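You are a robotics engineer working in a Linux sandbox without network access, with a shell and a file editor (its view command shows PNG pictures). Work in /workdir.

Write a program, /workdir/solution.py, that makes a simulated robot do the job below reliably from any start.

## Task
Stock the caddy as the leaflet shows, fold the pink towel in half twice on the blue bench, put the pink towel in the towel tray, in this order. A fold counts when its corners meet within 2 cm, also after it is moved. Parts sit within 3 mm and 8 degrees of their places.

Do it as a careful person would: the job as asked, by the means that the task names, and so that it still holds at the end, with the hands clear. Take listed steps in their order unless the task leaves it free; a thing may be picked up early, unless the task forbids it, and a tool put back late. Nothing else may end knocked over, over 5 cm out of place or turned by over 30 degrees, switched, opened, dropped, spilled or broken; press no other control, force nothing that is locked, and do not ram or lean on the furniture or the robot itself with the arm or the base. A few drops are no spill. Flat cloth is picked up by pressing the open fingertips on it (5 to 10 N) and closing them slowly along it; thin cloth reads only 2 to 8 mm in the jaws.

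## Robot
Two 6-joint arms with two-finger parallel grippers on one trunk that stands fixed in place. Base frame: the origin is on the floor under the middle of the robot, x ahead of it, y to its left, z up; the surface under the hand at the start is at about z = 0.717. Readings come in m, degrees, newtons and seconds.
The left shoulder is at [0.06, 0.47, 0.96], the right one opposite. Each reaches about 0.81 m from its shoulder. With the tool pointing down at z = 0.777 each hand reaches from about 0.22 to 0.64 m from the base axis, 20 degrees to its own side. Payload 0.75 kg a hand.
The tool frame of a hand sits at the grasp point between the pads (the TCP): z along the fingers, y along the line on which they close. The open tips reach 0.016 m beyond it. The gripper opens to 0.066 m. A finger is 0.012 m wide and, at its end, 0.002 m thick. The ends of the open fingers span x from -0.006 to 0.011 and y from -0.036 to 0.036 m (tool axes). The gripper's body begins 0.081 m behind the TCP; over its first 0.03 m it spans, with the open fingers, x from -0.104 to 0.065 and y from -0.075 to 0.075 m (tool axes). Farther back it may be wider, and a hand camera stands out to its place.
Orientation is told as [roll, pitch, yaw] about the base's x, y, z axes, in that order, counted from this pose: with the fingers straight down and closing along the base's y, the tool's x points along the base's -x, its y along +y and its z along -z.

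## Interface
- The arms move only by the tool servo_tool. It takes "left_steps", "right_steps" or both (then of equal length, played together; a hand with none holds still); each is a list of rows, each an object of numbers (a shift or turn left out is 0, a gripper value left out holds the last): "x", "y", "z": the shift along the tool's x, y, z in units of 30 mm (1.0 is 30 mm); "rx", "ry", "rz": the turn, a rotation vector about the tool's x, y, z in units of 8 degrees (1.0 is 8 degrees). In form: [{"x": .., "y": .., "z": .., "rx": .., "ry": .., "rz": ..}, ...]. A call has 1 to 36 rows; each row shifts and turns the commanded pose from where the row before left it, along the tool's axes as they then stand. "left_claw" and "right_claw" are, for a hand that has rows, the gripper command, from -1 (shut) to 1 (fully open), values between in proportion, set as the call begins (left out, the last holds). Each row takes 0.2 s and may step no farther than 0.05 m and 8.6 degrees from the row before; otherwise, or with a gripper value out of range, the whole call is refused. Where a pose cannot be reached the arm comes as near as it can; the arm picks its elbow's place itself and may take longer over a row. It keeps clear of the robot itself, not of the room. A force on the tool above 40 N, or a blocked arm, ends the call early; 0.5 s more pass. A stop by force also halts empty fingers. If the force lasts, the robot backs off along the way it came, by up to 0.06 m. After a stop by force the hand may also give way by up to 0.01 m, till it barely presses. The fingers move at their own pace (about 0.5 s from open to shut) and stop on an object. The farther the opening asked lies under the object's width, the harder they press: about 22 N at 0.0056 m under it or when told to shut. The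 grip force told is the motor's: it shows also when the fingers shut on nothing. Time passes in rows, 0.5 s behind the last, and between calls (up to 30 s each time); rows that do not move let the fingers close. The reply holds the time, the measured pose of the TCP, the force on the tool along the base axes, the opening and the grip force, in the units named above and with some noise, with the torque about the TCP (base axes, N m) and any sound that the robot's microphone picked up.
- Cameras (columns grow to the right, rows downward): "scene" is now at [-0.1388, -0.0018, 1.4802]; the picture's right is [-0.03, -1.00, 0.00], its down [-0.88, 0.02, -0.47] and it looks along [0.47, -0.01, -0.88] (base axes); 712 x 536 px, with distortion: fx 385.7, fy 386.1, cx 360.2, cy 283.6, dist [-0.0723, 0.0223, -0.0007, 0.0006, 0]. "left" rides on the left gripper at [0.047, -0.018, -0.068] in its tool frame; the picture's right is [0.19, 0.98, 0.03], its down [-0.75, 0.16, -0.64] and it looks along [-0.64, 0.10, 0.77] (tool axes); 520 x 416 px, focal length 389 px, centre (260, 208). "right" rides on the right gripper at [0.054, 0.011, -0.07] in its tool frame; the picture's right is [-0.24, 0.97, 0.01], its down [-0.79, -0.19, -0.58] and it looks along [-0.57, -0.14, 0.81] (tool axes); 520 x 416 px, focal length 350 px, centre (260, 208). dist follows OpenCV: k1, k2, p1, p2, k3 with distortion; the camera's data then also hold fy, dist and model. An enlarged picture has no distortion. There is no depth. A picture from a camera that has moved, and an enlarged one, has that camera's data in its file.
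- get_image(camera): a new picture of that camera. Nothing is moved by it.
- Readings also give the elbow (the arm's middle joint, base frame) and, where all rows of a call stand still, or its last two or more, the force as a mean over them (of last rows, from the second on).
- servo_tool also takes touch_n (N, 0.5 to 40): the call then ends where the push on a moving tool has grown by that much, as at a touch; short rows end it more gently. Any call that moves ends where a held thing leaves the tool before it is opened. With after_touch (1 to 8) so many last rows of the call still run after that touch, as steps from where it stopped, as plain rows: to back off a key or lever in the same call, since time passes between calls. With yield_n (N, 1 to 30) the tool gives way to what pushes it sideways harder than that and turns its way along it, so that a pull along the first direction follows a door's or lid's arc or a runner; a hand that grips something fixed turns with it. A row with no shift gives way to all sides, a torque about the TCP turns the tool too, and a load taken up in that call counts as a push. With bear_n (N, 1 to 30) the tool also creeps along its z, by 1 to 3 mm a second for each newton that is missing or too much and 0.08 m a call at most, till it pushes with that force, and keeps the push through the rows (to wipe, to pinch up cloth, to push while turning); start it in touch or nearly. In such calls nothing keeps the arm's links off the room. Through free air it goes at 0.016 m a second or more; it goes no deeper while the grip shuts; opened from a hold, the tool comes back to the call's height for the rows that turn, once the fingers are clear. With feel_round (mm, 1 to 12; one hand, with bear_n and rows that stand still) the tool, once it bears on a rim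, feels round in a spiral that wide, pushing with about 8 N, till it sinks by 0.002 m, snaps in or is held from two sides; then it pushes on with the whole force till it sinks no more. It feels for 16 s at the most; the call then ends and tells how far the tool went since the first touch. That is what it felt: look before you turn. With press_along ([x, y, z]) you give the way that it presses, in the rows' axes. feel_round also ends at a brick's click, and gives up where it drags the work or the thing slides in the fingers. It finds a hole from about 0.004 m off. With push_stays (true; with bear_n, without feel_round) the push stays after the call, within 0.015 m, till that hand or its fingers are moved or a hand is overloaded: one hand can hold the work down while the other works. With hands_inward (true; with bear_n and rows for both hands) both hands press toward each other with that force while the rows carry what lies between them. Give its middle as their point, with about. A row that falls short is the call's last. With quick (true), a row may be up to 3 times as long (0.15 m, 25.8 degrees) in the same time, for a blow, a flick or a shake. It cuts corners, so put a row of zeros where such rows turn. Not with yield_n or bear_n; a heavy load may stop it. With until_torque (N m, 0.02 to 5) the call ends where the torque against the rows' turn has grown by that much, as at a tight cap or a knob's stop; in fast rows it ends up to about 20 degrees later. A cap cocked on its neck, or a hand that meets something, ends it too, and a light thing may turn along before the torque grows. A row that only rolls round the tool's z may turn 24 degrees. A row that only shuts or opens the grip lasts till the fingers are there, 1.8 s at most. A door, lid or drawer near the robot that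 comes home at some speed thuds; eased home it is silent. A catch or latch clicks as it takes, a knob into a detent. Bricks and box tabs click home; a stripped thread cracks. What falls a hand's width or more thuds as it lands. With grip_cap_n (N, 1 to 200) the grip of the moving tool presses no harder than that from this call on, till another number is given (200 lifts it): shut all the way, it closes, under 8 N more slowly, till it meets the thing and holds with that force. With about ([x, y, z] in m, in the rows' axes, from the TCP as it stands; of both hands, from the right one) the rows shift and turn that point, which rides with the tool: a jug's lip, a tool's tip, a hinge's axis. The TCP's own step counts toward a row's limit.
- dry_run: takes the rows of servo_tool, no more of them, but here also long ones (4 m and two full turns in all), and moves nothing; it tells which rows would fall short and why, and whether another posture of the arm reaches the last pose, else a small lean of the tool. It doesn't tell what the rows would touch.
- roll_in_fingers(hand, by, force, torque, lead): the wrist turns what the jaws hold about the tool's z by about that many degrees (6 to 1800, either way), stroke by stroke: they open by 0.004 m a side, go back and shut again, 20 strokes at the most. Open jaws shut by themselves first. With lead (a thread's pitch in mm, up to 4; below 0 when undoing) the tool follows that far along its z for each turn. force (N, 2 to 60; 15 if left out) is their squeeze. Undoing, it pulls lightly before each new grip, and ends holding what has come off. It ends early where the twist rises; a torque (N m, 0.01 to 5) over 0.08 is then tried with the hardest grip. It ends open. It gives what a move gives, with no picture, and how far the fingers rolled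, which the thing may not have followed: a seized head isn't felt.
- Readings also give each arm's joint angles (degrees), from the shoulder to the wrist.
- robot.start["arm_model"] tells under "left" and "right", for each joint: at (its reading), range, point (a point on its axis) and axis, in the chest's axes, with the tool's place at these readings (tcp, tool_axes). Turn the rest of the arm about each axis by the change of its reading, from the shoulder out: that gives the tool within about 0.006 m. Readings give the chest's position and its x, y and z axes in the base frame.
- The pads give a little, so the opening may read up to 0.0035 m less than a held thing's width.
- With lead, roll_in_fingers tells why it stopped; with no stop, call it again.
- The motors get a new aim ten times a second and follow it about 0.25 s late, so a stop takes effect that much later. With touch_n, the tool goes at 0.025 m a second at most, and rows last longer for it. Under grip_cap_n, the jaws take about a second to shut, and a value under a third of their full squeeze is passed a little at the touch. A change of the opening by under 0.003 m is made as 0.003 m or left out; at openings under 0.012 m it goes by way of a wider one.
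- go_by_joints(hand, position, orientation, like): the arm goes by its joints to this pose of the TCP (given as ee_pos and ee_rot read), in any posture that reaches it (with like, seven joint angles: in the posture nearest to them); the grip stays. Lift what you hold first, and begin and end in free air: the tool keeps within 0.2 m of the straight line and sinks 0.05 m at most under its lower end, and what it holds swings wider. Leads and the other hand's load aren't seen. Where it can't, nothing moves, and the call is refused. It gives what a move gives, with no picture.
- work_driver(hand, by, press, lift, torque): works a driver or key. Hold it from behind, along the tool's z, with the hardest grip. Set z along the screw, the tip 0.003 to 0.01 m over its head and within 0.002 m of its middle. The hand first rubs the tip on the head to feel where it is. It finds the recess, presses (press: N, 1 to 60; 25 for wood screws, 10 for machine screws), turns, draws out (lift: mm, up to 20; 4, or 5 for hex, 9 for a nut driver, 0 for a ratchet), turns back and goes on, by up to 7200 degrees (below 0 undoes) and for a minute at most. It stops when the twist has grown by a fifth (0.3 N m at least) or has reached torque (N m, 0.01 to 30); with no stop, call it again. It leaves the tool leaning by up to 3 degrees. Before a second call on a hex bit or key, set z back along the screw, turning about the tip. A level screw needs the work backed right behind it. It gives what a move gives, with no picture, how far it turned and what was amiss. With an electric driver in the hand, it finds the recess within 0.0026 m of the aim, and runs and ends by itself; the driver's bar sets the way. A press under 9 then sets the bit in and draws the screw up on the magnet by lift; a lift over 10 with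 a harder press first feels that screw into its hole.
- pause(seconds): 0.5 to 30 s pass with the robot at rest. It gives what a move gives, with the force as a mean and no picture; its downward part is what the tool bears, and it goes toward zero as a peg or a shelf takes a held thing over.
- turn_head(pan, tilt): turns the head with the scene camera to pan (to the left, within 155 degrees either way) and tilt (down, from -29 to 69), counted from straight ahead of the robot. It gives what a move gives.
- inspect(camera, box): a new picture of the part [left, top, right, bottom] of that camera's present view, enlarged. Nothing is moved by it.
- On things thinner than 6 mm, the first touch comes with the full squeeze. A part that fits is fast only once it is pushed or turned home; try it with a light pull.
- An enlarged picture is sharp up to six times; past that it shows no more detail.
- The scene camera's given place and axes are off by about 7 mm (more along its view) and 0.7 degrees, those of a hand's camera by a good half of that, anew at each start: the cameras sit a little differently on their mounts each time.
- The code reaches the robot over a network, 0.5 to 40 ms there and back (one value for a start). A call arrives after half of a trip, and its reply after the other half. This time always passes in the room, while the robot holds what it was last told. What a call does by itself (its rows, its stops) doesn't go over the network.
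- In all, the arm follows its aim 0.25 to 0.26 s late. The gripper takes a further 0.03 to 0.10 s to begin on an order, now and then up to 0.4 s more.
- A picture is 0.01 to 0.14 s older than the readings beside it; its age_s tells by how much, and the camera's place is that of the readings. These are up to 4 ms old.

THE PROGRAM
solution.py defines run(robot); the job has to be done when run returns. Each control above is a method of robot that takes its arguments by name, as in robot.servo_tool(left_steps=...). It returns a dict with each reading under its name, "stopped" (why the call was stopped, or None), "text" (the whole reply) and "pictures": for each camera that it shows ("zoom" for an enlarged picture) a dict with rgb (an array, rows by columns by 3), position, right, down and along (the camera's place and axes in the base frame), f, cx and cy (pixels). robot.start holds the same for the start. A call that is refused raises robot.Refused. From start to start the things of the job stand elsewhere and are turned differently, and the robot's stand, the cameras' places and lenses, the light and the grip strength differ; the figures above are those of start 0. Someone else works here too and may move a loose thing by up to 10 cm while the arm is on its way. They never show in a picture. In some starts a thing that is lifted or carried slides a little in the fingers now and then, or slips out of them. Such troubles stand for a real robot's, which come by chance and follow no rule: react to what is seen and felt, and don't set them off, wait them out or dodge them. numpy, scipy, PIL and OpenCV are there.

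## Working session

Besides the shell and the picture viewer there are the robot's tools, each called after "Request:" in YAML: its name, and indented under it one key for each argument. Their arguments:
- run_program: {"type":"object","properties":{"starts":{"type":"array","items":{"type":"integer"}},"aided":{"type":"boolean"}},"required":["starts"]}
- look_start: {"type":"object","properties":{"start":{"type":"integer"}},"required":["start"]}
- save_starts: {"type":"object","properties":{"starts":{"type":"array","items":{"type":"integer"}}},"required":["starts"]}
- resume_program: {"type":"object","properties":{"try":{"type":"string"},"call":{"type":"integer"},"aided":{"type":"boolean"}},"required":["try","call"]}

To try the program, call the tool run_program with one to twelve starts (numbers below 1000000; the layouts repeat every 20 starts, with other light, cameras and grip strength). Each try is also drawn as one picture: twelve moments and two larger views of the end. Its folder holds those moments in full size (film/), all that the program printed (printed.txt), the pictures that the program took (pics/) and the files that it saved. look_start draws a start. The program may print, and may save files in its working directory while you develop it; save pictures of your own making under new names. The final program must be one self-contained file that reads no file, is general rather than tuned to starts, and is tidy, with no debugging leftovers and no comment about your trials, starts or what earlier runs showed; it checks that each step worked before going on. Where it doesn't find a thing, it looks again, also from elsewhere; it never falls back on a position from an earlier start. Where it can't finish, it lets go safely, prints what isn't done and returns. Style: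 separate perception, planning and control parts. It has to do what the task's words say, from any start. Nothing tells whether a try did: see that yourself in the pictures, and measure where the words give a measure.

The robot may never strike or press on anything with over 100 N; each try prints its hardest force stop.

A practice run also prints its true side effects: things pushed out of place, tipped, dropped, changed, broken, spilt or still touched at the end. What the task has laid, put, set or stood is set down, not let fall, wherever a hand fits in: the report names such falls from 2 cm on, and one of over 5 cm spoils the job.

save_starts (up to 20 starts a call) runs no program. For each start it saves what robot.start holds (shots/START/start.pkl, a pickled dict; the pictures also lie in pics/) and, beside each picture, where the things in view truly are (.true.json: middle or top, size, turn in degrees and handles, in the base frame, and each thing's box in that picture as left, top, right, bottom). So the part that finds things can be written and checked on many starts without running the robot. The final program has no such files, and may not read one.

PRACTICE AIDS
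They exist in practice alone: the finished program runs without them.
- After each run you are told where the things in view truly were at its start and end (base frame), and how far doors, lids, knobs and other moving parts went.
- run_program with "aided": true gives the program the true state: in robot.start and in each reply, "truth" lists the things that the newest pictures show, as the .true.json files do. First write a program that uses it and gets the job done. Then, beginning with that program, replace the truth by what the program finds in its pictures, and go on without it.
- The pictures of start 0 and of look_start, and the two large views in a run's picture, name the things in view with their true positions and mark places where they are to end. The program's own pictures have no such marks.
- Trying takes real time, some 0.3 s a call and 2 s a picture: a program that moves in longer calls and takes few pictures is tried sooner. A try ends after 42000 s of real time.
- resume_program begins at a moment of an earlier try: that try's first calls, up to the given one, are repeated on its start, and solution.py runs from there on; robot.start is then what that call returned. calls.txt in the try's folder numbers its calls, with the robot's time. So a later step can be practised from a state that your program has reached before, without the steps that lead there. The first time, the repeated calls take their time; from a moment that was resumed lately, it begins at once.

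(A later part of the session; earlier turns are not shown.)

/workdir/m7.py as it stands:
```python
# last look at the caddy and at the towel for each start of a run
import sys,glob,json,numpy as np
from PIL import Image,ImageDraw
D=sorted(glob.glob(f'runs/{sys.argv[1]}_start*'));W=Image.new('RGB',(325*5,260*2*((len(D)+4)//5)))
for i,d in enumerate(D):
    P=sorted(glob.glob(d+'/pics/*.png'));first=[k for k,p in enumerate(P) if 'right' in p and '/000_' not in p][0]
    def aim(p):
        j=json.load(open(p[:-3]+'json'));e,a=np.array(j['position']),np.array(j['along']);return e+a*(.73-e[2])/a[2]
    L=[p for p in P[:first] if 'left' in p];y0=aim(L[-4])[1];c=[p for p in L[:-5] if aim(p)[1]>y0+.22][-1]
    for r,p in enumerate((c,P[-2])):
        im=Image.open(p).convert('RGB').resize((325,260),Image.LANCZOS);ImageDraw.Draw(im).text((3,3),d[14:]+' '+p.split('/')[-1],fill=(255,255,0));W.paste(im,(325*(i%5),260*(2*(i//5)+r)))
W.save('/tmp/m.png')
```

View /tmp/m.png

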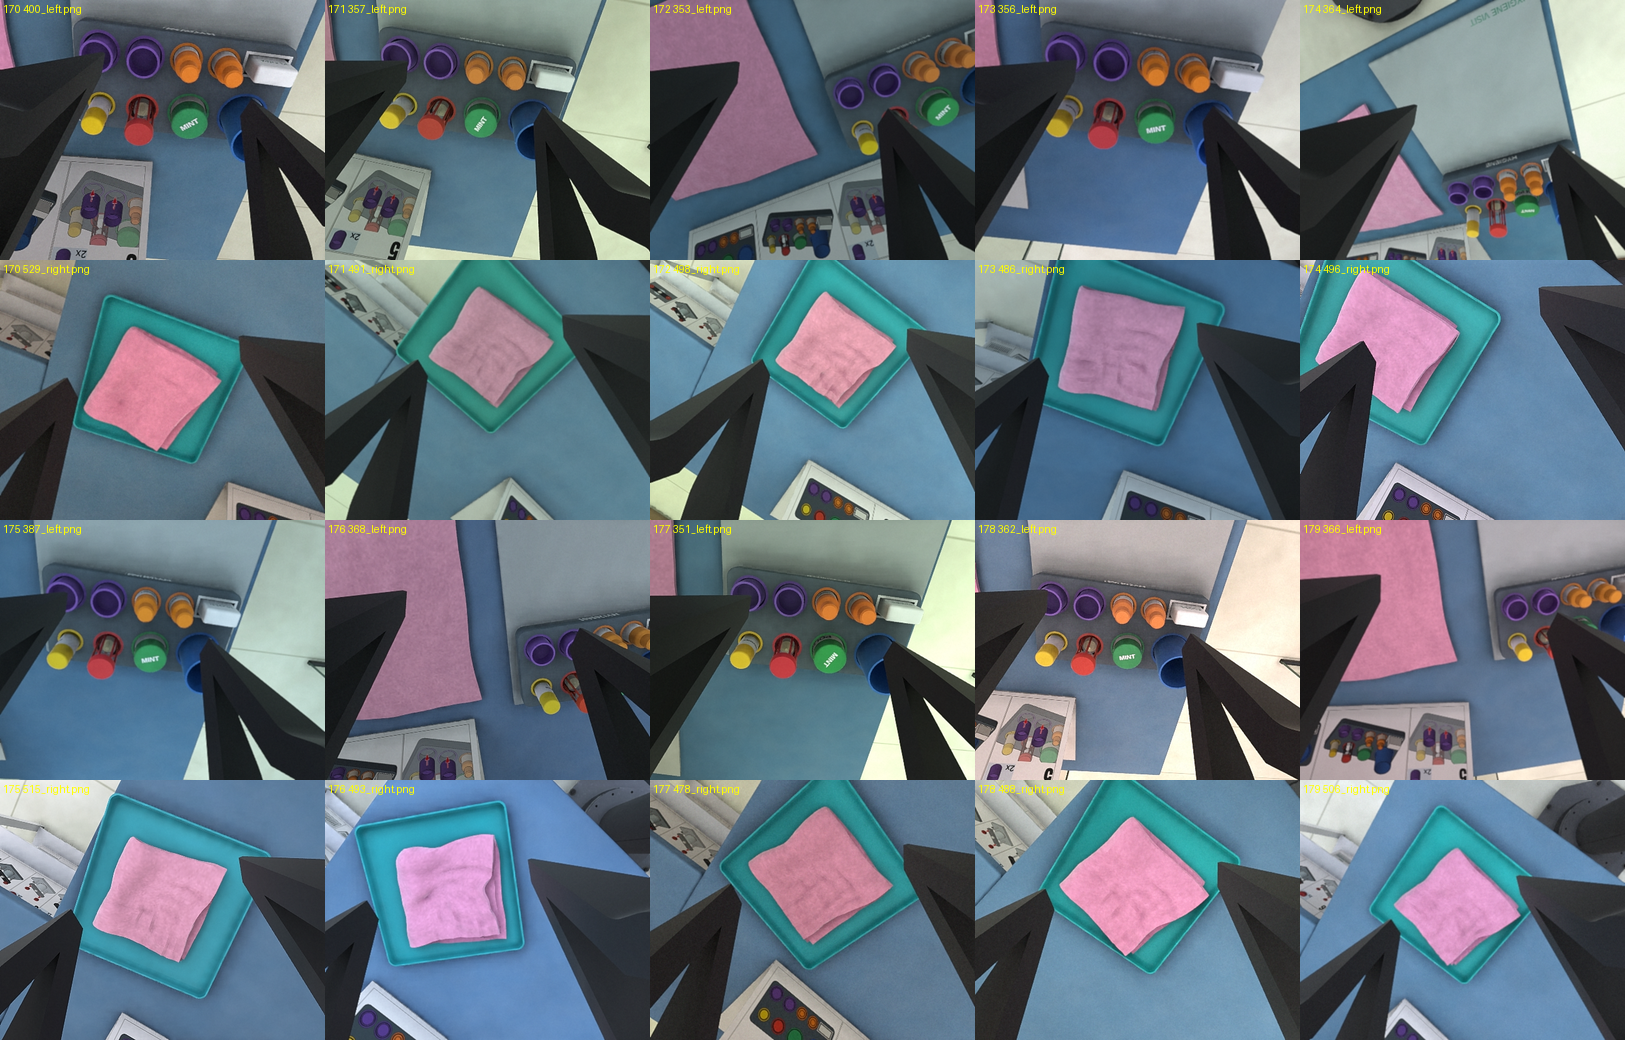

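Request:
run_program:
  starts: [160,161,162,163,164,165,166,167,168,169]

```text
start 160: the program ran to its end; ended at 661 s after 507 calls; force stops 0; side effects: none; picture: runs/099_start160/film.png
truly, at the start (base frame, m): mouthwash beaker middle [0.434, 0.26, 0.76], turned -88.0 degrees; polish tub middle [0.4, 0.427, 0.746], turned 99.0 degrees; brushing timer middle [0.434, 0.386, 0.76], turned 143.0 degrees; microbrush tube middle [0.345, 0.469, 0.757], turned -87.0 degrees; mixing pot middle [0.302, 0.408, 0.743], turned -8.0 degrees; mixing pot middle [0.276, 0.317, 0.743], turned 96.0 degrees; varnish bottle middle [0.354, 0.378, 0.755], turned -130.0 degrees; varnish bottle middle [0.366, 0.258, 0.755], turned -88.0 degrees; floss dispenser middle [0.32, 0.334, 0.748], turned 26.0 degrees; pink towel middle [0.467, 0.018, 0.72], its own corners [[0.307, 0.171, 0.72], [0.315, -0.131, 0.721], [0.619, -0.129, 0.72], [0.611, 0.174, 0.72]], 100% lying open; blue bench top [0.592, 0.018, 0.717], turned -88.0 degrees; towel tray top [0.433, -0.288, 0.721], turned -81.0 degrees; hygiene set-up board middle [0.435, 0.347, 0.721], turned -88.0 degrees; hygiene caddy middle [0.541, 0.351, 0.737], turned -88.0 degrees; towel tray middle [0.433, -0.288, 0.728], turned -81.0 degrees
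truly, at the end (base frame, m): mouthwash beaker middle [0.562, 0.428, 0.768], turned -65.0 degrees; polish tub middle [0.568, 0.365, 0.754], turned -149.0 degrees; brushing timer middle [0.57, 0.313, 0.767], turned 115.0 degrees; microbrush tube middle [0.572, 0.267, 0.764], turned -105.0 degrees; mixing pot middle [0.513, 0.264, 0.751], turned -76.0 degrees; mixing pot middle [0.511, 0.309, 0.751], turned 149.0 degrees; varnish bottle middle [0.508, 0.35, 0.762], turned 162.0 degrees; varnish bottle middle [0.506, 0.389, 0.762], turned 14.0 degrees; floss dispenser middle [0.501, 0.433, 0.756], turned -89.0 degrees; pink towel middle [0.441, -0.293, 0.733], its own corners [[0.514, -0.229, 0.73], [0.508, -0.217, 0.735], [0.507, -0.23, 0.742], [0.508, -0.227, 0.724]], 27% lying open; blue bench top [0.592, 0.018, 0.717], turned -88.0 degrees; towel tray top [0.433, -0.288, 0.721], turned -81.0 degrees; hygiene set-up board middle [0.435, 0.347, 0.721], turned -88.0 degrees; towel tray middle [0.433, -0.288, 0.728], turned -81.0 degrees; hygiene caddy middle [0.541, 0.351, 0.737], turned -88.0 degrees

start 161: the program ran to its end; ended at 579 s after 456 calls; force stops 0; side effects: none; picture: runs/099_start161/film.png
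truly, at the start (base frame, m): mouthwash beaker middle [0.411, 0.231, 0.757], turned -82.0 degrees; polish tub middle [0.383, 0.372, 0.742], turned -34.0 degrees; brushing timer middle [0.416, 0.326, 0.756], turned 135.0 degrees; microbrush tube middle [0.313, 0.392, 0.753], turned -116.0 degrees; mixing pot middle [0.254, 0.403, 0.739], turned 116.0 degrees; mixing pot middle [0.288, 0.23, 0.739], turned -44.0 degrees; varnish bottle middle [0.352, 0.331, 0.751], turned -75.0 degrees; varnish bottle middle [0.301, 0.285, 0.751], turned -130.0 degrees; floss dispenser middle [0.236, 0.308, 0.744], turned 64.0 degrees; pink towel middle [0.471, -0.013, 0.716], its own corners [[0.296, 0.123, 0.717], [0.335, -0.177, 0.718], [0.637, -0.144, 0.717], [0.598, 0.157, 0.717]], 100% lying open; blue bench top [0.595, -0.001, 0.714], turned -82.0 degrees; towel tray top [0.499, -0.364, 0.718], turned -90.0 degrees; hygiene set-up board middle [0.405, 0.311, 0.717], turned -82.0 degrees; hygiene caddy middle [0.522, 0.328, 0.733], turned -82.0 degrees
truly, at the end (base frame, m): polish tub middle [0.547, 0.345, 0.75], turned 52.0 degrees; brushing timer middle [0.556, 0.291, 0.764], turned 112.0 degrees; microbrush tube middle [0.563, 0.245, 0.761], turned -122.0 degrees; mixing pot middle [0.502, 0.235, 0.747], turned 53.0 degrees; mixing pot middle [0.495, 0.28, 0.747], turned 83.0 degrees; pink towel middle [0.503, -0.362, 0.731], its own corners [[0.573, -0.29, 0.727], [0.575, -0.29, 0.732], [0.58, -0.304, 0.739], [0.569, -0.294, 0.721]], 27% lying open; blue bench top [0.595, -0.001, 0.714], turned -82.0 degrees; towel tray top [0.499, -0.364, 0.718], turned -90.0 degrees; hygiene set-up board middle [0.405, 0.311, 0.717], turned -82.0 degrees; towel tray middle [0.499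, -0.364, 0.724], turned -90.0 degrees; hygiene caddy middle [0.522, 0.327, 0.733], turned -82.0 degrees

start 162: the program ran to its end; ended at 622 s after 477 calls; force stops 0; side effects: none; picture: runs/099_start162/film.png
truly, at the start (base frame, m): mouthwash beaker middle [0.462, 0.17, 0.756], turned -81.0 degrees; polish tub middle [0.42, 0.311, 0.741], turned -125.0 degrees; brushing timer middle [0.359, 0.335, 0.755], turned -26.0 degrees; microbrush tube middle [0.331, 0.2, 0.752], turned 96.0 degrees; mixing pot middle [0.278, 0.26, 0.738], turned 50.0 degrees; mixing pot middle [0.325, 0.125, 0.738], turned -14.0 degrees; varnish bottle middle [0.403, 0.24, 0.75], turned 178.0 degrees; varnish bottle middle [0.442, 0.253, 0.75], turned -169.0 degrees; floss dispenser middle [0.273, 0.335, 0.743], turned 2.0 degrees; pink towel middle [0.527, -0.074, 0.714], its own corners [[0.349, 0.058, 0.714], [0.394, -0.241, 0.715], [0.694, -0.202, 0.714], [0.65, 0.097, 0.714]], 100% lying open; blue bench top [0.651, -0.06, 0.712], turned -81.0 degrees; towel tray top [0.549, -0.36, 0.716], turned -98.0 degrees; hygiene set-up board middle [0.455, 0.248, 0.716], turned -81.0 degrees; hygiene caddy middle [0.573, 0.267, 0.732], turned -81.0 degrees
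truly, at the end (base frame, m): mouthwash beaker middle [0.585, 0.349, 0.764], turned -51.0 degrees; polish tub middle [0.598, 0.285, 0.749], turned -125.0 degrees; brushing timer middle [0.608, 0.232, 0.763], turned -27.0 degrees; microbrush tube middle [0.616, 0.185, 0.76], turned 85.0 degrees; mixing pot middle [0.554, 0.175, 0.746], turned 34.0 degrees; mixing pot middle [0.546, 0.221, 0.746], turned 94.0 degrees; varnish bottle middle [0.532, 0.302, 0.758], turned -88.0 degrees; varnish bottle middle [0.539, 0.263, 0.758], turned 136.0 degrees; floss dispenser middle [0.522, 0.345, 0.751], turned 99.0 degrees; pink towel middle [0.55, -0.368, 0.728], its own corners [[0.612, -0.293, 0.724], [0.606, -0.287, 0.73], [0.612, -0.298, 0.736], [0.608, -0.295, 0.718]], 26% lying open; blue bench top [0.651, -0.06, 0.712], turned -81.0 degrees; towel tray top [0.55, -0.367, 0.716], turned -84.0 degrees; towel tray middle [0.55, -0.367, 0.722], turned -84.0 degrees; hygiene set-up board middle [0.455, 0.248, 0.716], turned -81.0 degrees

start 163: the program ran to its end; ended at 624 s after 461 calls; force stops 0; side effects: none; picture: runs/099_start163/film.png
truly, at the start (base frame, m): mouthwash beaker middle [0.449, 0.209, 0.762], turned -92.0 degrees; polish tub middle [0.454, 0.369, 0.746], turned -102.0 degrees; brushing timer middle [0.441, 0.284, 0.761], turned -85.0 degrees; microbrush tube middle [0.308, 0.36, 0.758], turned -91.0 degrees; mixing pot middle [0.312, 0.407, 0.743], turned 78.0 degrees; mixing pot middle [0.326, 0.269, 0.743], turned -132.0 degrees; varnish bottle middle [0.36, 0.401, 0.756], turned 126.0 degrees; varnish bottle middle [0.383, 0.212, 0.756], turned -92.0 degrees; floss dispenser middle [0.35, 0.339, 0.748],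 turned 95.0 degrees; pink towel middle [0.464, -0.04, 0.719], its own corners [[0.316, 0.125, 0.719], [0.301, -0.177, 0.72], [0.603, -0.199, 0.719], [0.619, 0.104, 0.719]], 100% lying open; blue bench top [0.588, -0.05, 0.716], turned -92.0 degrees; towel tray top [0.455, -0.35, 0.72], turned -104.0 degrees; hygiene set-up board middle [0.458, 0.29, 0.72], turned -92.0 degrees; hygiene caddy middle [0.563, 0.286, 0.737], turned -92.0 degrees; towel tray middle [0.455, -0.35, 0.727], turned -104.0 degrees
truly, at the end (base frame, m): mouthwash beaker middle [0.592, 0.368, 0.771], turned -73.0 degrees; polish tub middle [0.593, 0.3, 0.755], turned -103.0 degrees; brushing timer middle [0.592, 0.242, 0.77], turned -106.0 degrees; microbrush tube middle [0.59, 0.191, 0.767], turned -74.0 degrees; mixing pot middle [0.524, 0.193, 0.752], turned -3.0 degrees; mixing pot middle [0.526, 0.242, 0.752], turned -31.0 degrees; varnish bottle middle [0.525, 0.288, 0.764], turned 115.0 degrees; varnish bottle middle [0.528, 0.331, 0.764], turned -124.0 degrees; floss dispenser middle [0.526, 0.379, 0.757], turned 87.0 degrees; pink towel middle [0.461, -0.342, 0.733], its own corners [[0.546, -0.28, 0.728], [0.544, -0.29, 0.736], [0.546, -0.29, 0.746], [0.541, -0.289, 0.723]], 27% lying open; blue bench top [0.588, -0.05, 0.716], turned -92.0 degrees; towel tray top [0.455, -0.35, 0.72], turned -104.0 degrees; towel tray middle [0.455, -0.35, 0.727], turned -104.0 degrees; hygiene set-up board middle [0.458, 0.29, 0.72], turned -92.0 degrees

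start 164: the program ran to its end; ended at 596 s after 450 calls; force stops 0; side effects: none; picture: runs/099_start164/film.png
truly, at the start (base frame, m): mouthwash beaker middle [0.44, 0.184, 0.765], turned -96.0 degrees; polish tub middle [0.46, 0.372, 0.75], turned 46.0 degrees; brushing timer middle [0.395, 0.36, 0.764], turned 150.0 degrees; microbrush tube middle [0.34, 0.351, 0.761], turned 172.0 degrees; mixing pot middle [0.355, 0.394, 0.747], turned -106.0 degrees; mixing pot middle [0.326, 0.201, 0.747], turned -118.0 degrees; varnish bottle middle [0.388, 0.286, 0.759], turned -133.0 degrees; varnish bottle middle [0.374, 0.191, 0.759], turned -96.0 degrees; floss dispenser middle [0.452, 0.304, 0.752], turned 127.0 degrees; pink towel middle [0.442, -0.06, 0.724], its own corners [[0.303, 0.113, 0.724], [0.272, -0.188, 0.725], [0.573, -0.225, 0.724], [0.605, 0.075, 0.724]], 100% lying open; blue bench top [0.566, -0.077, 0.721], turned -96.0 degrees; hygiene set-up board middle [0.454, 0.271, 0.725], turned -96.0 degrees; hygiene caddy middle [0.559, 0.261, 0.741], turned -96.0 degrees; towel tray middle [0.444, -0.396, 0.731], turned -92.0 degrees; caddy leaflet middle [0.74, -0.134, 0.849], turned -103.0 degrees
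truly, at the end (base frame, m): mouthwash beaker middle [0.591, 0.336, 0.773], turned -72.0 degrees; polish tub middle [0.587, 0.272, 0.758], turned -1.0 degrees; brushing timer middle [0.584, 0.217, 0.772], turned 124.0 degrees; microbrush tube middle [0.58, 0.171, 0.769], turned 145.0 degrees; mixing pot middle [0.518, 0.175, 0.755], turned 178.0 degrees; mixing pot middle [0.523, 0.221, 0.755], turned -25.0 degrees; varnish bottle middle [0.529, 0.304, 0.767], turned -39.0 degrees; varnish bottle middle [0.525, 0.264, 0.767], turned -152.0 degrees; floss dispenser middle [0.53, 0.349, 0.76], turned 84.0 degrees; pink towel middle [0.444, -0.402, 0.737], its own corners [[0.521, -0.34, 0.734], [0.52, -0.339, 0.74], [0.514, -0.342, 0.746], [0.518, -0.346, 0.728]], 26% lying open; blue bench top [0.566, -0.077, 0.721], turned -96.0 degrees; towel tray middle [0.444, -0.396, 0.731], turned -92.0 degrees; hygiene set-up board middle [0.454, 0.271, 0.725], turned -96.0 degrees

start 165: the program ran to its end; ended at 604 s after 458 calls; force stops 0; side effects: none; picture: runs/099_start165/film.png
truly, at the start (base frame, m): mouthwash beaker middle [0.453, 0.24, 0.76], turned -85.0 degrees; polish tub middle [0.418, 0.412, 0.745], turned -119.0 degrees; brushing timer middle [0.437, 0.32, 0.759], turned 80.0 degrees; microbrush tube middle [0.391, 0.357, 0.756], turned -25.0 degrees; mixing pot middle [0.288, 0.381, 0.742], turned -98.0 degrees; mixing pot middle [0.297, 0.254, 0.742], turned -36.0 degrees; varnish bottle middle [0.339, 0.348, 0.754], turned -135.0 degrees; varnish bottle middle [0.38, 0.234, 0.754], turned -85.0 degrees; floss dispenser middle [0.309, 0.32, 0.747], turned 110.0 degrees; pink towel middle [0.499, -0.012, 0.717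], its own corners [[0.331, 0.134, 0.717], [0.353, -0.168, 0.718], [0.656, -0.152, 0.717], [0.635, 0.15, 0.717]], 100% lying open; blue bench top [0.623, -0.007, 0.714], turned -85.0 degrees; hygiene set-up board middle [0.452, 0.316, 0.719], turned -85.0 degrees; hygiene caddy middle [0.566, 0.325, 0.735], turned -85.0 degrees
truly, at the end (base frame, m): mouthwash beaker middle [0.585, 0.408, 0.769], turned -60.0 degrees; polish tub middle [0.593, 0.341, 0.753], turned -165.0 degrees; brushing timer middle [0.599, 0.286, 0.768], turned 64.0 degrees; mixing pot middle [0.539, 0.23, 0.75], turned -165.0 degrees; mixing pot middle [0.535, 0.278, 0.75], turned 29.0 degrees; varnish bottle middle [0.53, 0.323, 0.763], turned 159.0 degrees; varnish bottle middle [0.526, 0.365, 0.763], turned 28.0 degrees; floss dispenser middle [0.519, 0.411, 0.755], turned 94.0 degrees; pink towel middle [0.603, -0.326, 0.732], its own corners [[0.577, -0.233, 0.727], [0.579, -0.232, 0.733], [0.583, -0.233, 0.738], [0.576, -0.233, 0.721]], 25% lying open; blue bench top [0.623, -0.007, 0.714], turned -85.0 degrees; towel tray top [0.6, -0.324, 0.718], turned -119.0 degrees; hygiene set-up board middle [0.452, 0.316, 0.719], turned -85.0 degrees; hygiene caddy middle [0.566, 0.325, 0.735], turned -85.0 degrees

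start 166: the program ran to its end; ended at 591 s after 456 calls; force stops 0; side effects: none; picture: runs/099_start166/film.png
truly, at the start (base frame, m): mouthwash beaker middle [0.455, 0.164, 0.762], turned -81.0 degrees; polish tub middle [0.43, 0.322, 0.747], turned 38.0 degrees; brushing timer middle [0.468, 0.26, 0.761], turned -66.0 degrees; microbrush tube middle [0.325, 0.316, 0.758], turned -142.0 degrees; mixing pot middle [0.271, 0.274, 0.744], turned 16.0 degrees; mixing pot middle [0.348, 0.254, 0.744], turned 83.0 degrees; varnish bottle middle [0.29, 0.2, 0.756], turned 160.0 degrees; varnish bottle middle [0.385, 0.153, 0.756], turned -81.0 degrees; floss dispenser middle [0.287, 0.234, 0.749], turned 3.0 degrees; pink towel middle [0.517, -0.073, 0.721], its own corners [[0.34, 0.06, 0.721], [0.383, -0.239, 0.722], [0.684, -0.202, 0.721], [0.642, 0.097, 0.721]], 100% lying open; blue bench top [0.641, -0.06, 0.718], turned -81.0 degrees; towel tray top [0.501, -0.406, 0.722], turned -85.0 degrees; hygiene set-up board middle [0.447, 0.25, 0.722], turned -81.0 degrees; hygiene caddy middle [0.558, 0.267, 0.738], turned -81.0 degrees
truly, at the end (base frame, m): mouthwash beaker middle [0.57, 0.346, 0.77], turned -52.0 degrees; polish tub middle [0.583, 0.284, 0.755], turned 37.0 degrees; brushing timer middle [0.592, 0.231, 0.769], turned -67.0 degrees; microbrush tube middle [0.599, 0.185, 0.766], turned -164.0 degrees; mixing pot middle [0.539, 0.175, 0.752], turned -44.0 degrees; mixing pot middle [0.531, 0.22, 0.752], turned -168.0 degrees; varnish bottle middle [0.524, 0.262, 0.764], turned 128.0 degrees; varnish bottle middle [0.518, 0.302, 0.764], turned 38.0 degrees; floss dispenser middle [0.508, 0.345, 0.757], turned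 98.0 degrees; pink towel middle [0.496, -0.404, 0.735], its own corners [[0.557, -0.329, 0.731], [0.552, -0.331, 0.737], [0.55, -0.331, 0.742], [0.558, -0.329, 0.725]], 25% lying open; blue bench top [0.641, -0.06, 0.718], turned -81.0 degrees; towel tray top [0.501, -0.406, 0.722], turned -85.0 degrees; towel tray middle [0.501, -0.406, 0.728], turned -85.0 degrees; hygiene set-up board middle [0.447, 0.25, 0.722], turned -81.0 degrees

start 167: the program ran to its end; ended at 552 s after 439 calls; force stops 0; side effects: none; picture: runs/099_start167/film.png
truly, at the start (base frame, m): mouthwash beaker middle [0.442, 0.254, 0.77], turned -86.0 degrees; polish tub middle [0.337, 0.395, 0.754], turned -143.0 degrees; brushing timer middle [0.446, 0.329, 0.768], turned 151.0 degrees; microbrush tube middle [0.442, 0.458, 0.765], turned 55.0 degrees; mixing pot middle [0.274, 0.42, 0.751], turned 132.0 degrees; mixing pot middle [0.291, 0.243, 0.751], turned 178.0 degrees; varnish bottle middle [0.342, 0.342, 0.763], turned -178.0 degrees; varnish bottle middle [0.372, 0.249, 0.763], turned -86.0 degrees; floss dispenser middle [0.409, 0.392, 0.756], turned -143.0 degrees; pink towel middle [0.484, 0.011, 0.727], its own corners [[0.319, 0.158, 0.727], [0.337, -0.144, 0.728], [0.64, -0.132, 0.727], [0.622, 0.17, 0.727]], 100% lying open; blue bench top [0.608, 0.014, 0.724], turned -86.0 degrees; towel tray top [0.557, -0.295, 0.728], turned -66.0 degrees; hygiene set-up board middle [0.442, 0.339, 0.728], turned -86.0 degrees; hygiene caddy middle [0.552, 0.346, 0.745], turned -86.0 degrees; towel tray middle [0.557, -0.295, 0.734], turned -66.0 degrees
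truly, at the end (base frame, m): mouthwash beaker middle [0.571, 0.427, 0.778], turned -62.0 degrees; polish tub middle [0.578, 0.362, 0.762], turned -110.0 degrees; brushing timer middle [0.584, 0.306, 0.777], turned 134.0 degrees; microbrush tube middle [0.588, 0.258, 0.774], turned 28.0 degrees; mixing pot middle [0.524, 0.253, 0.759], turned 55.0 degrees; mixing pot middle [0.52, 0.3, 0.759], turned -70.0 degrees; varnish bottle middle [0.514, 0.386, 0.772], turned -65.0 degrees; varnish bottle middle [0.516, 0.344, 0.772], turned -134.0 degrees; floss dispenser middle [0.507, 0.43, 0.764], turned -87.0 degrees; pink towel middle [0.562, -0.28, 0.741], its own corners [[0.616, -0.197, 0.737], [0.62, -0.198, 0.742], [0.621, -0.206, 0.748], [0.615, -0.202, 0.731]], 26% lying open; blue bench top [0.608, 0.014, 0.724], turned -86.0 degrees; towel tray top [0.557, -0.295, 0.728], turned -66.0 degrees; hygiene set-up board middle [0.442, 0.339, 0.728], turned -86.0 degrees; hygiene caddy middle [0.552, 0.346, 0.745], turned -86.0 degrees; towel tray middle [0.557, -0.295, 0.734], turned -66.0 degrees

start 168: the program ran to its end; ended at 584 s after 437 calls; force stops 0; side effects: none; picture: runs/099_start168/film.png
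truly, at the start (base frame, m): mouthwash beaker middle [0.414, 0.343, 0.756], turned -89.0 degrees; polish tub middle [0.393, 0.483, 0.74], turned -176.0 degrees; brushing timer middle [0.433, 0.423, 0.755], turned 143.0 degrees; microbrush tube middle [0.342, 0.536, 0.752], turned -31.0 degrees; mixing pot middle [0.425, 0.545, 0.737], turned 36.0 degrees; mixing pot middle [0.304, 0.323, 0.737], turned -127.0 degrees; varnish bottle middle [0.317, 0.452, 0.75], turned -98.0 degrees; varnish bottle middle [0.348, 0.342, 0.75], turned -89.0 degrees; floss dispenser middle [0.268, 0.403, 0.743], turned -108.0 degrees; pink towel middle [0.444, 0.097, 0.713], its own corners [[0.286, 0.253, 0.713], [0.289, -0.05, 0.714], [0.593, -0.052, 0.713], [0.589, 0.251, 0.713]], 100% lying open; blue bench top [0.568, 0.095, 0.71], turned -89.0 degrees; towel tray top [0.557, -0.224, 0.714], turned -74.0 degrees; hygiene set-up board middle [0.417, 0.427, 0.714], turned -89.0 degrees; hygiene caddy middle [0.521, 0.429, 0.731], turned -89.0 degrees; towel tray middle [0.557, -0.224, 0.721], turned -74.0 degrees; caddy leaflet middle [0.731, 0.208, 0.845], turned -95.0 degrees
truly, at the end (base frame, m): mouthwash beaker middle [0.544, 0.512, 0.765], turned -67.0 degrees; polish tub middle [0.549, 0.444, 0.749], turned -155.0 degrees; brushing timer middle [0.553, 0.387, 0.764], turned 113.0 degrees; microbrush tube middle [0.554, 0.338, 0.76], turned -60.0 degrees; mixing pot middle [0.487, 0.384, 0.746], turned 57.0 degrees; mixing pot middle [0.488, 0.336, 0.746], turned 173.0 degrees; varnish bottle middle [0.485, 0.429, 0.758], turned 172.0 degrees; varnish bottle middle [0.483, 0.471, 0.758], turned -28.0 degrees; floss dispenser middle [0.479, 0.517, 0.751], turned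 -90.0 degrees; pink towel middle [0.563, -0.214, 0.726], its own corners [[0.613, -0.13, 0.723], [0.604, -0.125, 0.729], [0.613, -0.137, 0.735], [0.612, -0.131, 0.717]], 26% lying open; blue bench top [0.568, 0.095, 0.71], turned -89.0 degrees; towel tray top [0.557, -0.224, 0.714], turned -74.0 degrees; hygiene set-up board middle [0.417, 0.427, 0.714], turned -89.0 degrees; hygiene caddy middle [0.521, 0.429, 0.731], turned -89.0 degrees

start 169: the program ran to its end; ended at 635 s after 495 calls; force stops 0; side effects: none; picture: runs/099_start169/film.png
truly, at the start (base frame, m): mouthwash beaker middle [0.441, 0.334, 0.757], turned -88.0 degrees; polish tub middle [0.425, 0.525, 0.743], turned 96.0 degrees; brushing timer middle [0.366, 0.446, 0.756], turned 172.0 degrees; microbrush tube middle [0.452, 0.445, 0.753], turned 159.0 degrees; mixing pot middle [0.277, 0.51, 0.74], turned -166.0 degrees; mixing pot middle [0.316, 0.305, 0.74], turned -60.0 degrees; varnish bottle middle [0.355, 0.507, 0.751], turned 94.0 degrees; varnish bottle middle [0.366, 0.331, 0.751], turned -88.0 degrees; floss dispenser middle [0.283, 0.402, 0.745], turned 162.0 degrees; pink towel middle [0.477, 0.089, 0.718], its own corners [[0.315, 0.241, 0.718], [0.325, -0.061, 0.719], [0.629, -0.058, 0.718], [0.619, 0.245, 0.718]], 100% lying open; blue bench top [0.601, 0.089, 0.715], turned -88.0 degrees; towel tray top [0.489, -0.211, 0.719], turned -110.0 degrees; hygiene set-up board middle [0.443, 0.418, 0.719], turned -88.0 degrees; towel tray middle [0.489, -0.211, 0.726], turned -110.0 degrees; hygiene caddy middle [0.561, 0.422, 0.734], turned -88.0 degrees
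truly, at the end (base frame, m): mouthwash beaker middle [0.581, 0.497, 0.765], turned -66.0 degrees; polish tub middle [0.587, 0.437, 0.75], turned 72.0 degrees; brushing timer middle [0.591, 0.386, 0.764], turned 133.0 degrees; microbrush tube middle [0.592, 0.341, 0.761], turned 140.0 degrees; mixing pot middle [0.533, 0.338, 0.748], turned 95.0 degrees; mixing pot middle [0.531, 0.381, 0.748], turned 2.0 degrees; varnish bottle middle [0.527, 0.46, 0.759], turned 137.0 degrees; varnish bottle middle [0.528, 0.422, 0.759], turned -146.0 degrees; floss dispenser middle [0.522, 0.502, 0.752], turned 91.0 degrees; pink towel middle [0.487, -0.213, 0.732], its own corners [[0.552, -0.145, 0.728], [0.547, -0.135, 0.731], [0.551, -0.145, 0.739], [0.554, -0.144, 0.722]], 26% lying open; blue bench top [0.601, 0.089, 0.715], turned -88.0 degrees; towel tray top [0.492, -0.21, 0.719], turned -90.0 degrees; hygiene set-up board middle [0.443, 0.418, 0.719], turned -88.0 degrees; hygiene caddy middle [0.561, 0.422, 0.734], turned -88.0 degrees
```

```bash
cd /workdir && cat >> score_more.py <<'E'
D.update({
160:[[0.514, -0.229, 0.73], [0.508, -0.217, 0.735], [0.507, -0.23, 0.742], [0.508, -0.227, 0.724]],
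161:[[0.573, -0.29, 0.727], [0.575, -0.29, 0.732], [0.58, -0.304, 0.739], [0.569, -0.294, 0.721]],
162:[[0.612, -0.293, 0.724], [0.606, -0.287, 0.73], [0.612, -0.298, 0.736], [0.608, -0.295, 0.718]],
163:[[0.546, -0.28, 0.728], [0.544, -0.29, 0.736], [0.546, -0.29, 0.746], [0.541, -0.289, 0.723]],
164:[[0.521, -0.34, 0.734], [0.52, -0.339, 0.74], [0.514, -0.342, 0.746], [0.518, -0.346, 0.728]],
165:[[0.577, -0.233, 0.727], [0.579, -0.232, 0.733], [0.583, -0.233, 0.738], [0.576, -0.233, 0.721]],
166:[[0.557, -0.329, 0.731], [0.552, -0.331, 0.737], [0.55, -0.331, 0.742], [0.558, -0.329, 0.725]],
167:[[0.616, -0.197, 0.737], [0.62, -0.198, 0.742], [0.621, -0.206, 0.748], [0.615, -0.202, 0.731]],
168:[[0.613, -0.13, 0.723], [0.604, -0.125, 0.729], [0.613, -0.137, 0.735], [0.612, -0.131, 0.717]],
169:[[0.552, -0.145, 0.728], [0.547, -0.135, 0.731], [0.551, -0.145, 0.739], [0.554, -0.144, 0.722]],
})
E
python3 score.py 160 | sort; python3 m7.py 099
```

```text
160 from above 13.4  in space 18.3 01:14 02:14 03: 9 12:15 13:15 23:18
161 from above 15.7  in space 23.3 01: 5 02:20 03: 8 12:16 13:13 23:23
162 from above 12.5  in space 18.7 01:10 02:13 03: 7 12:14 13:15 23:19
163 from above 10.3  in space 23.6 01:13 02:21 03:11 12:10 13:13 23:24
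164 from above 7.3  in space 18.9 01: 6 02:14 03: 9 12: 9 13:14 23:19
165 from above 7.0  in space 18.4 01: 6 02:13 03: 6 12: 6 13:12 23:18
166 from above 8.2  in space 18.9 01: 8 02:13 03: 6 12: 5 13:14 23:19
167 from above 10.3  in space 18.5 01: 6 02:15 03: 8 12:10 13:13 23:18
168 from above 15.0  in space 19.0 01:12 02:14 03: 6 12:16 13:16 23:19
169 from above 11.4  in space 17.3 01:12 02:11 03: 6 12:13 13:15 23:17
170 from above 18.4  in space 25.7 01: 6 02:20 03: 9 12:16 13:13 23:26
171 from above 11.4  in space 20.1 01: 9 02:17 03: 9 12:15 13:15 23:20
172 from above 13.0  in space 22.0 01: 7 02:17 03: 8 12:15 13:14 23:22
173 from above 12.5  in space 19.8 01: 9 02:16 03:10 12:11 13:17 23:20
174 from above 15.3  in space 21.6 01:11 02:15 03: 8 12:17 13:17 23:22
175 from above 9.5  in space 18.0 01: 9 02:12 03: 7 12: 9 13:15 23:18
176 from above 16.1  in space 22.8 01:14 02:20 03: 6 12: 7 13:17 23:23
177 from above 18.0  in space 19.3 01:11 02:17 03: 9 12:19 13:18 23:19
178 from above 10.6  in space 20.0 01:10 02:15 03: 7 12: 5 13:15 23:20
179 from above 12.2  in space 17.9 01: 9 02:17 03:10 12: 9 13:13 23:18
```

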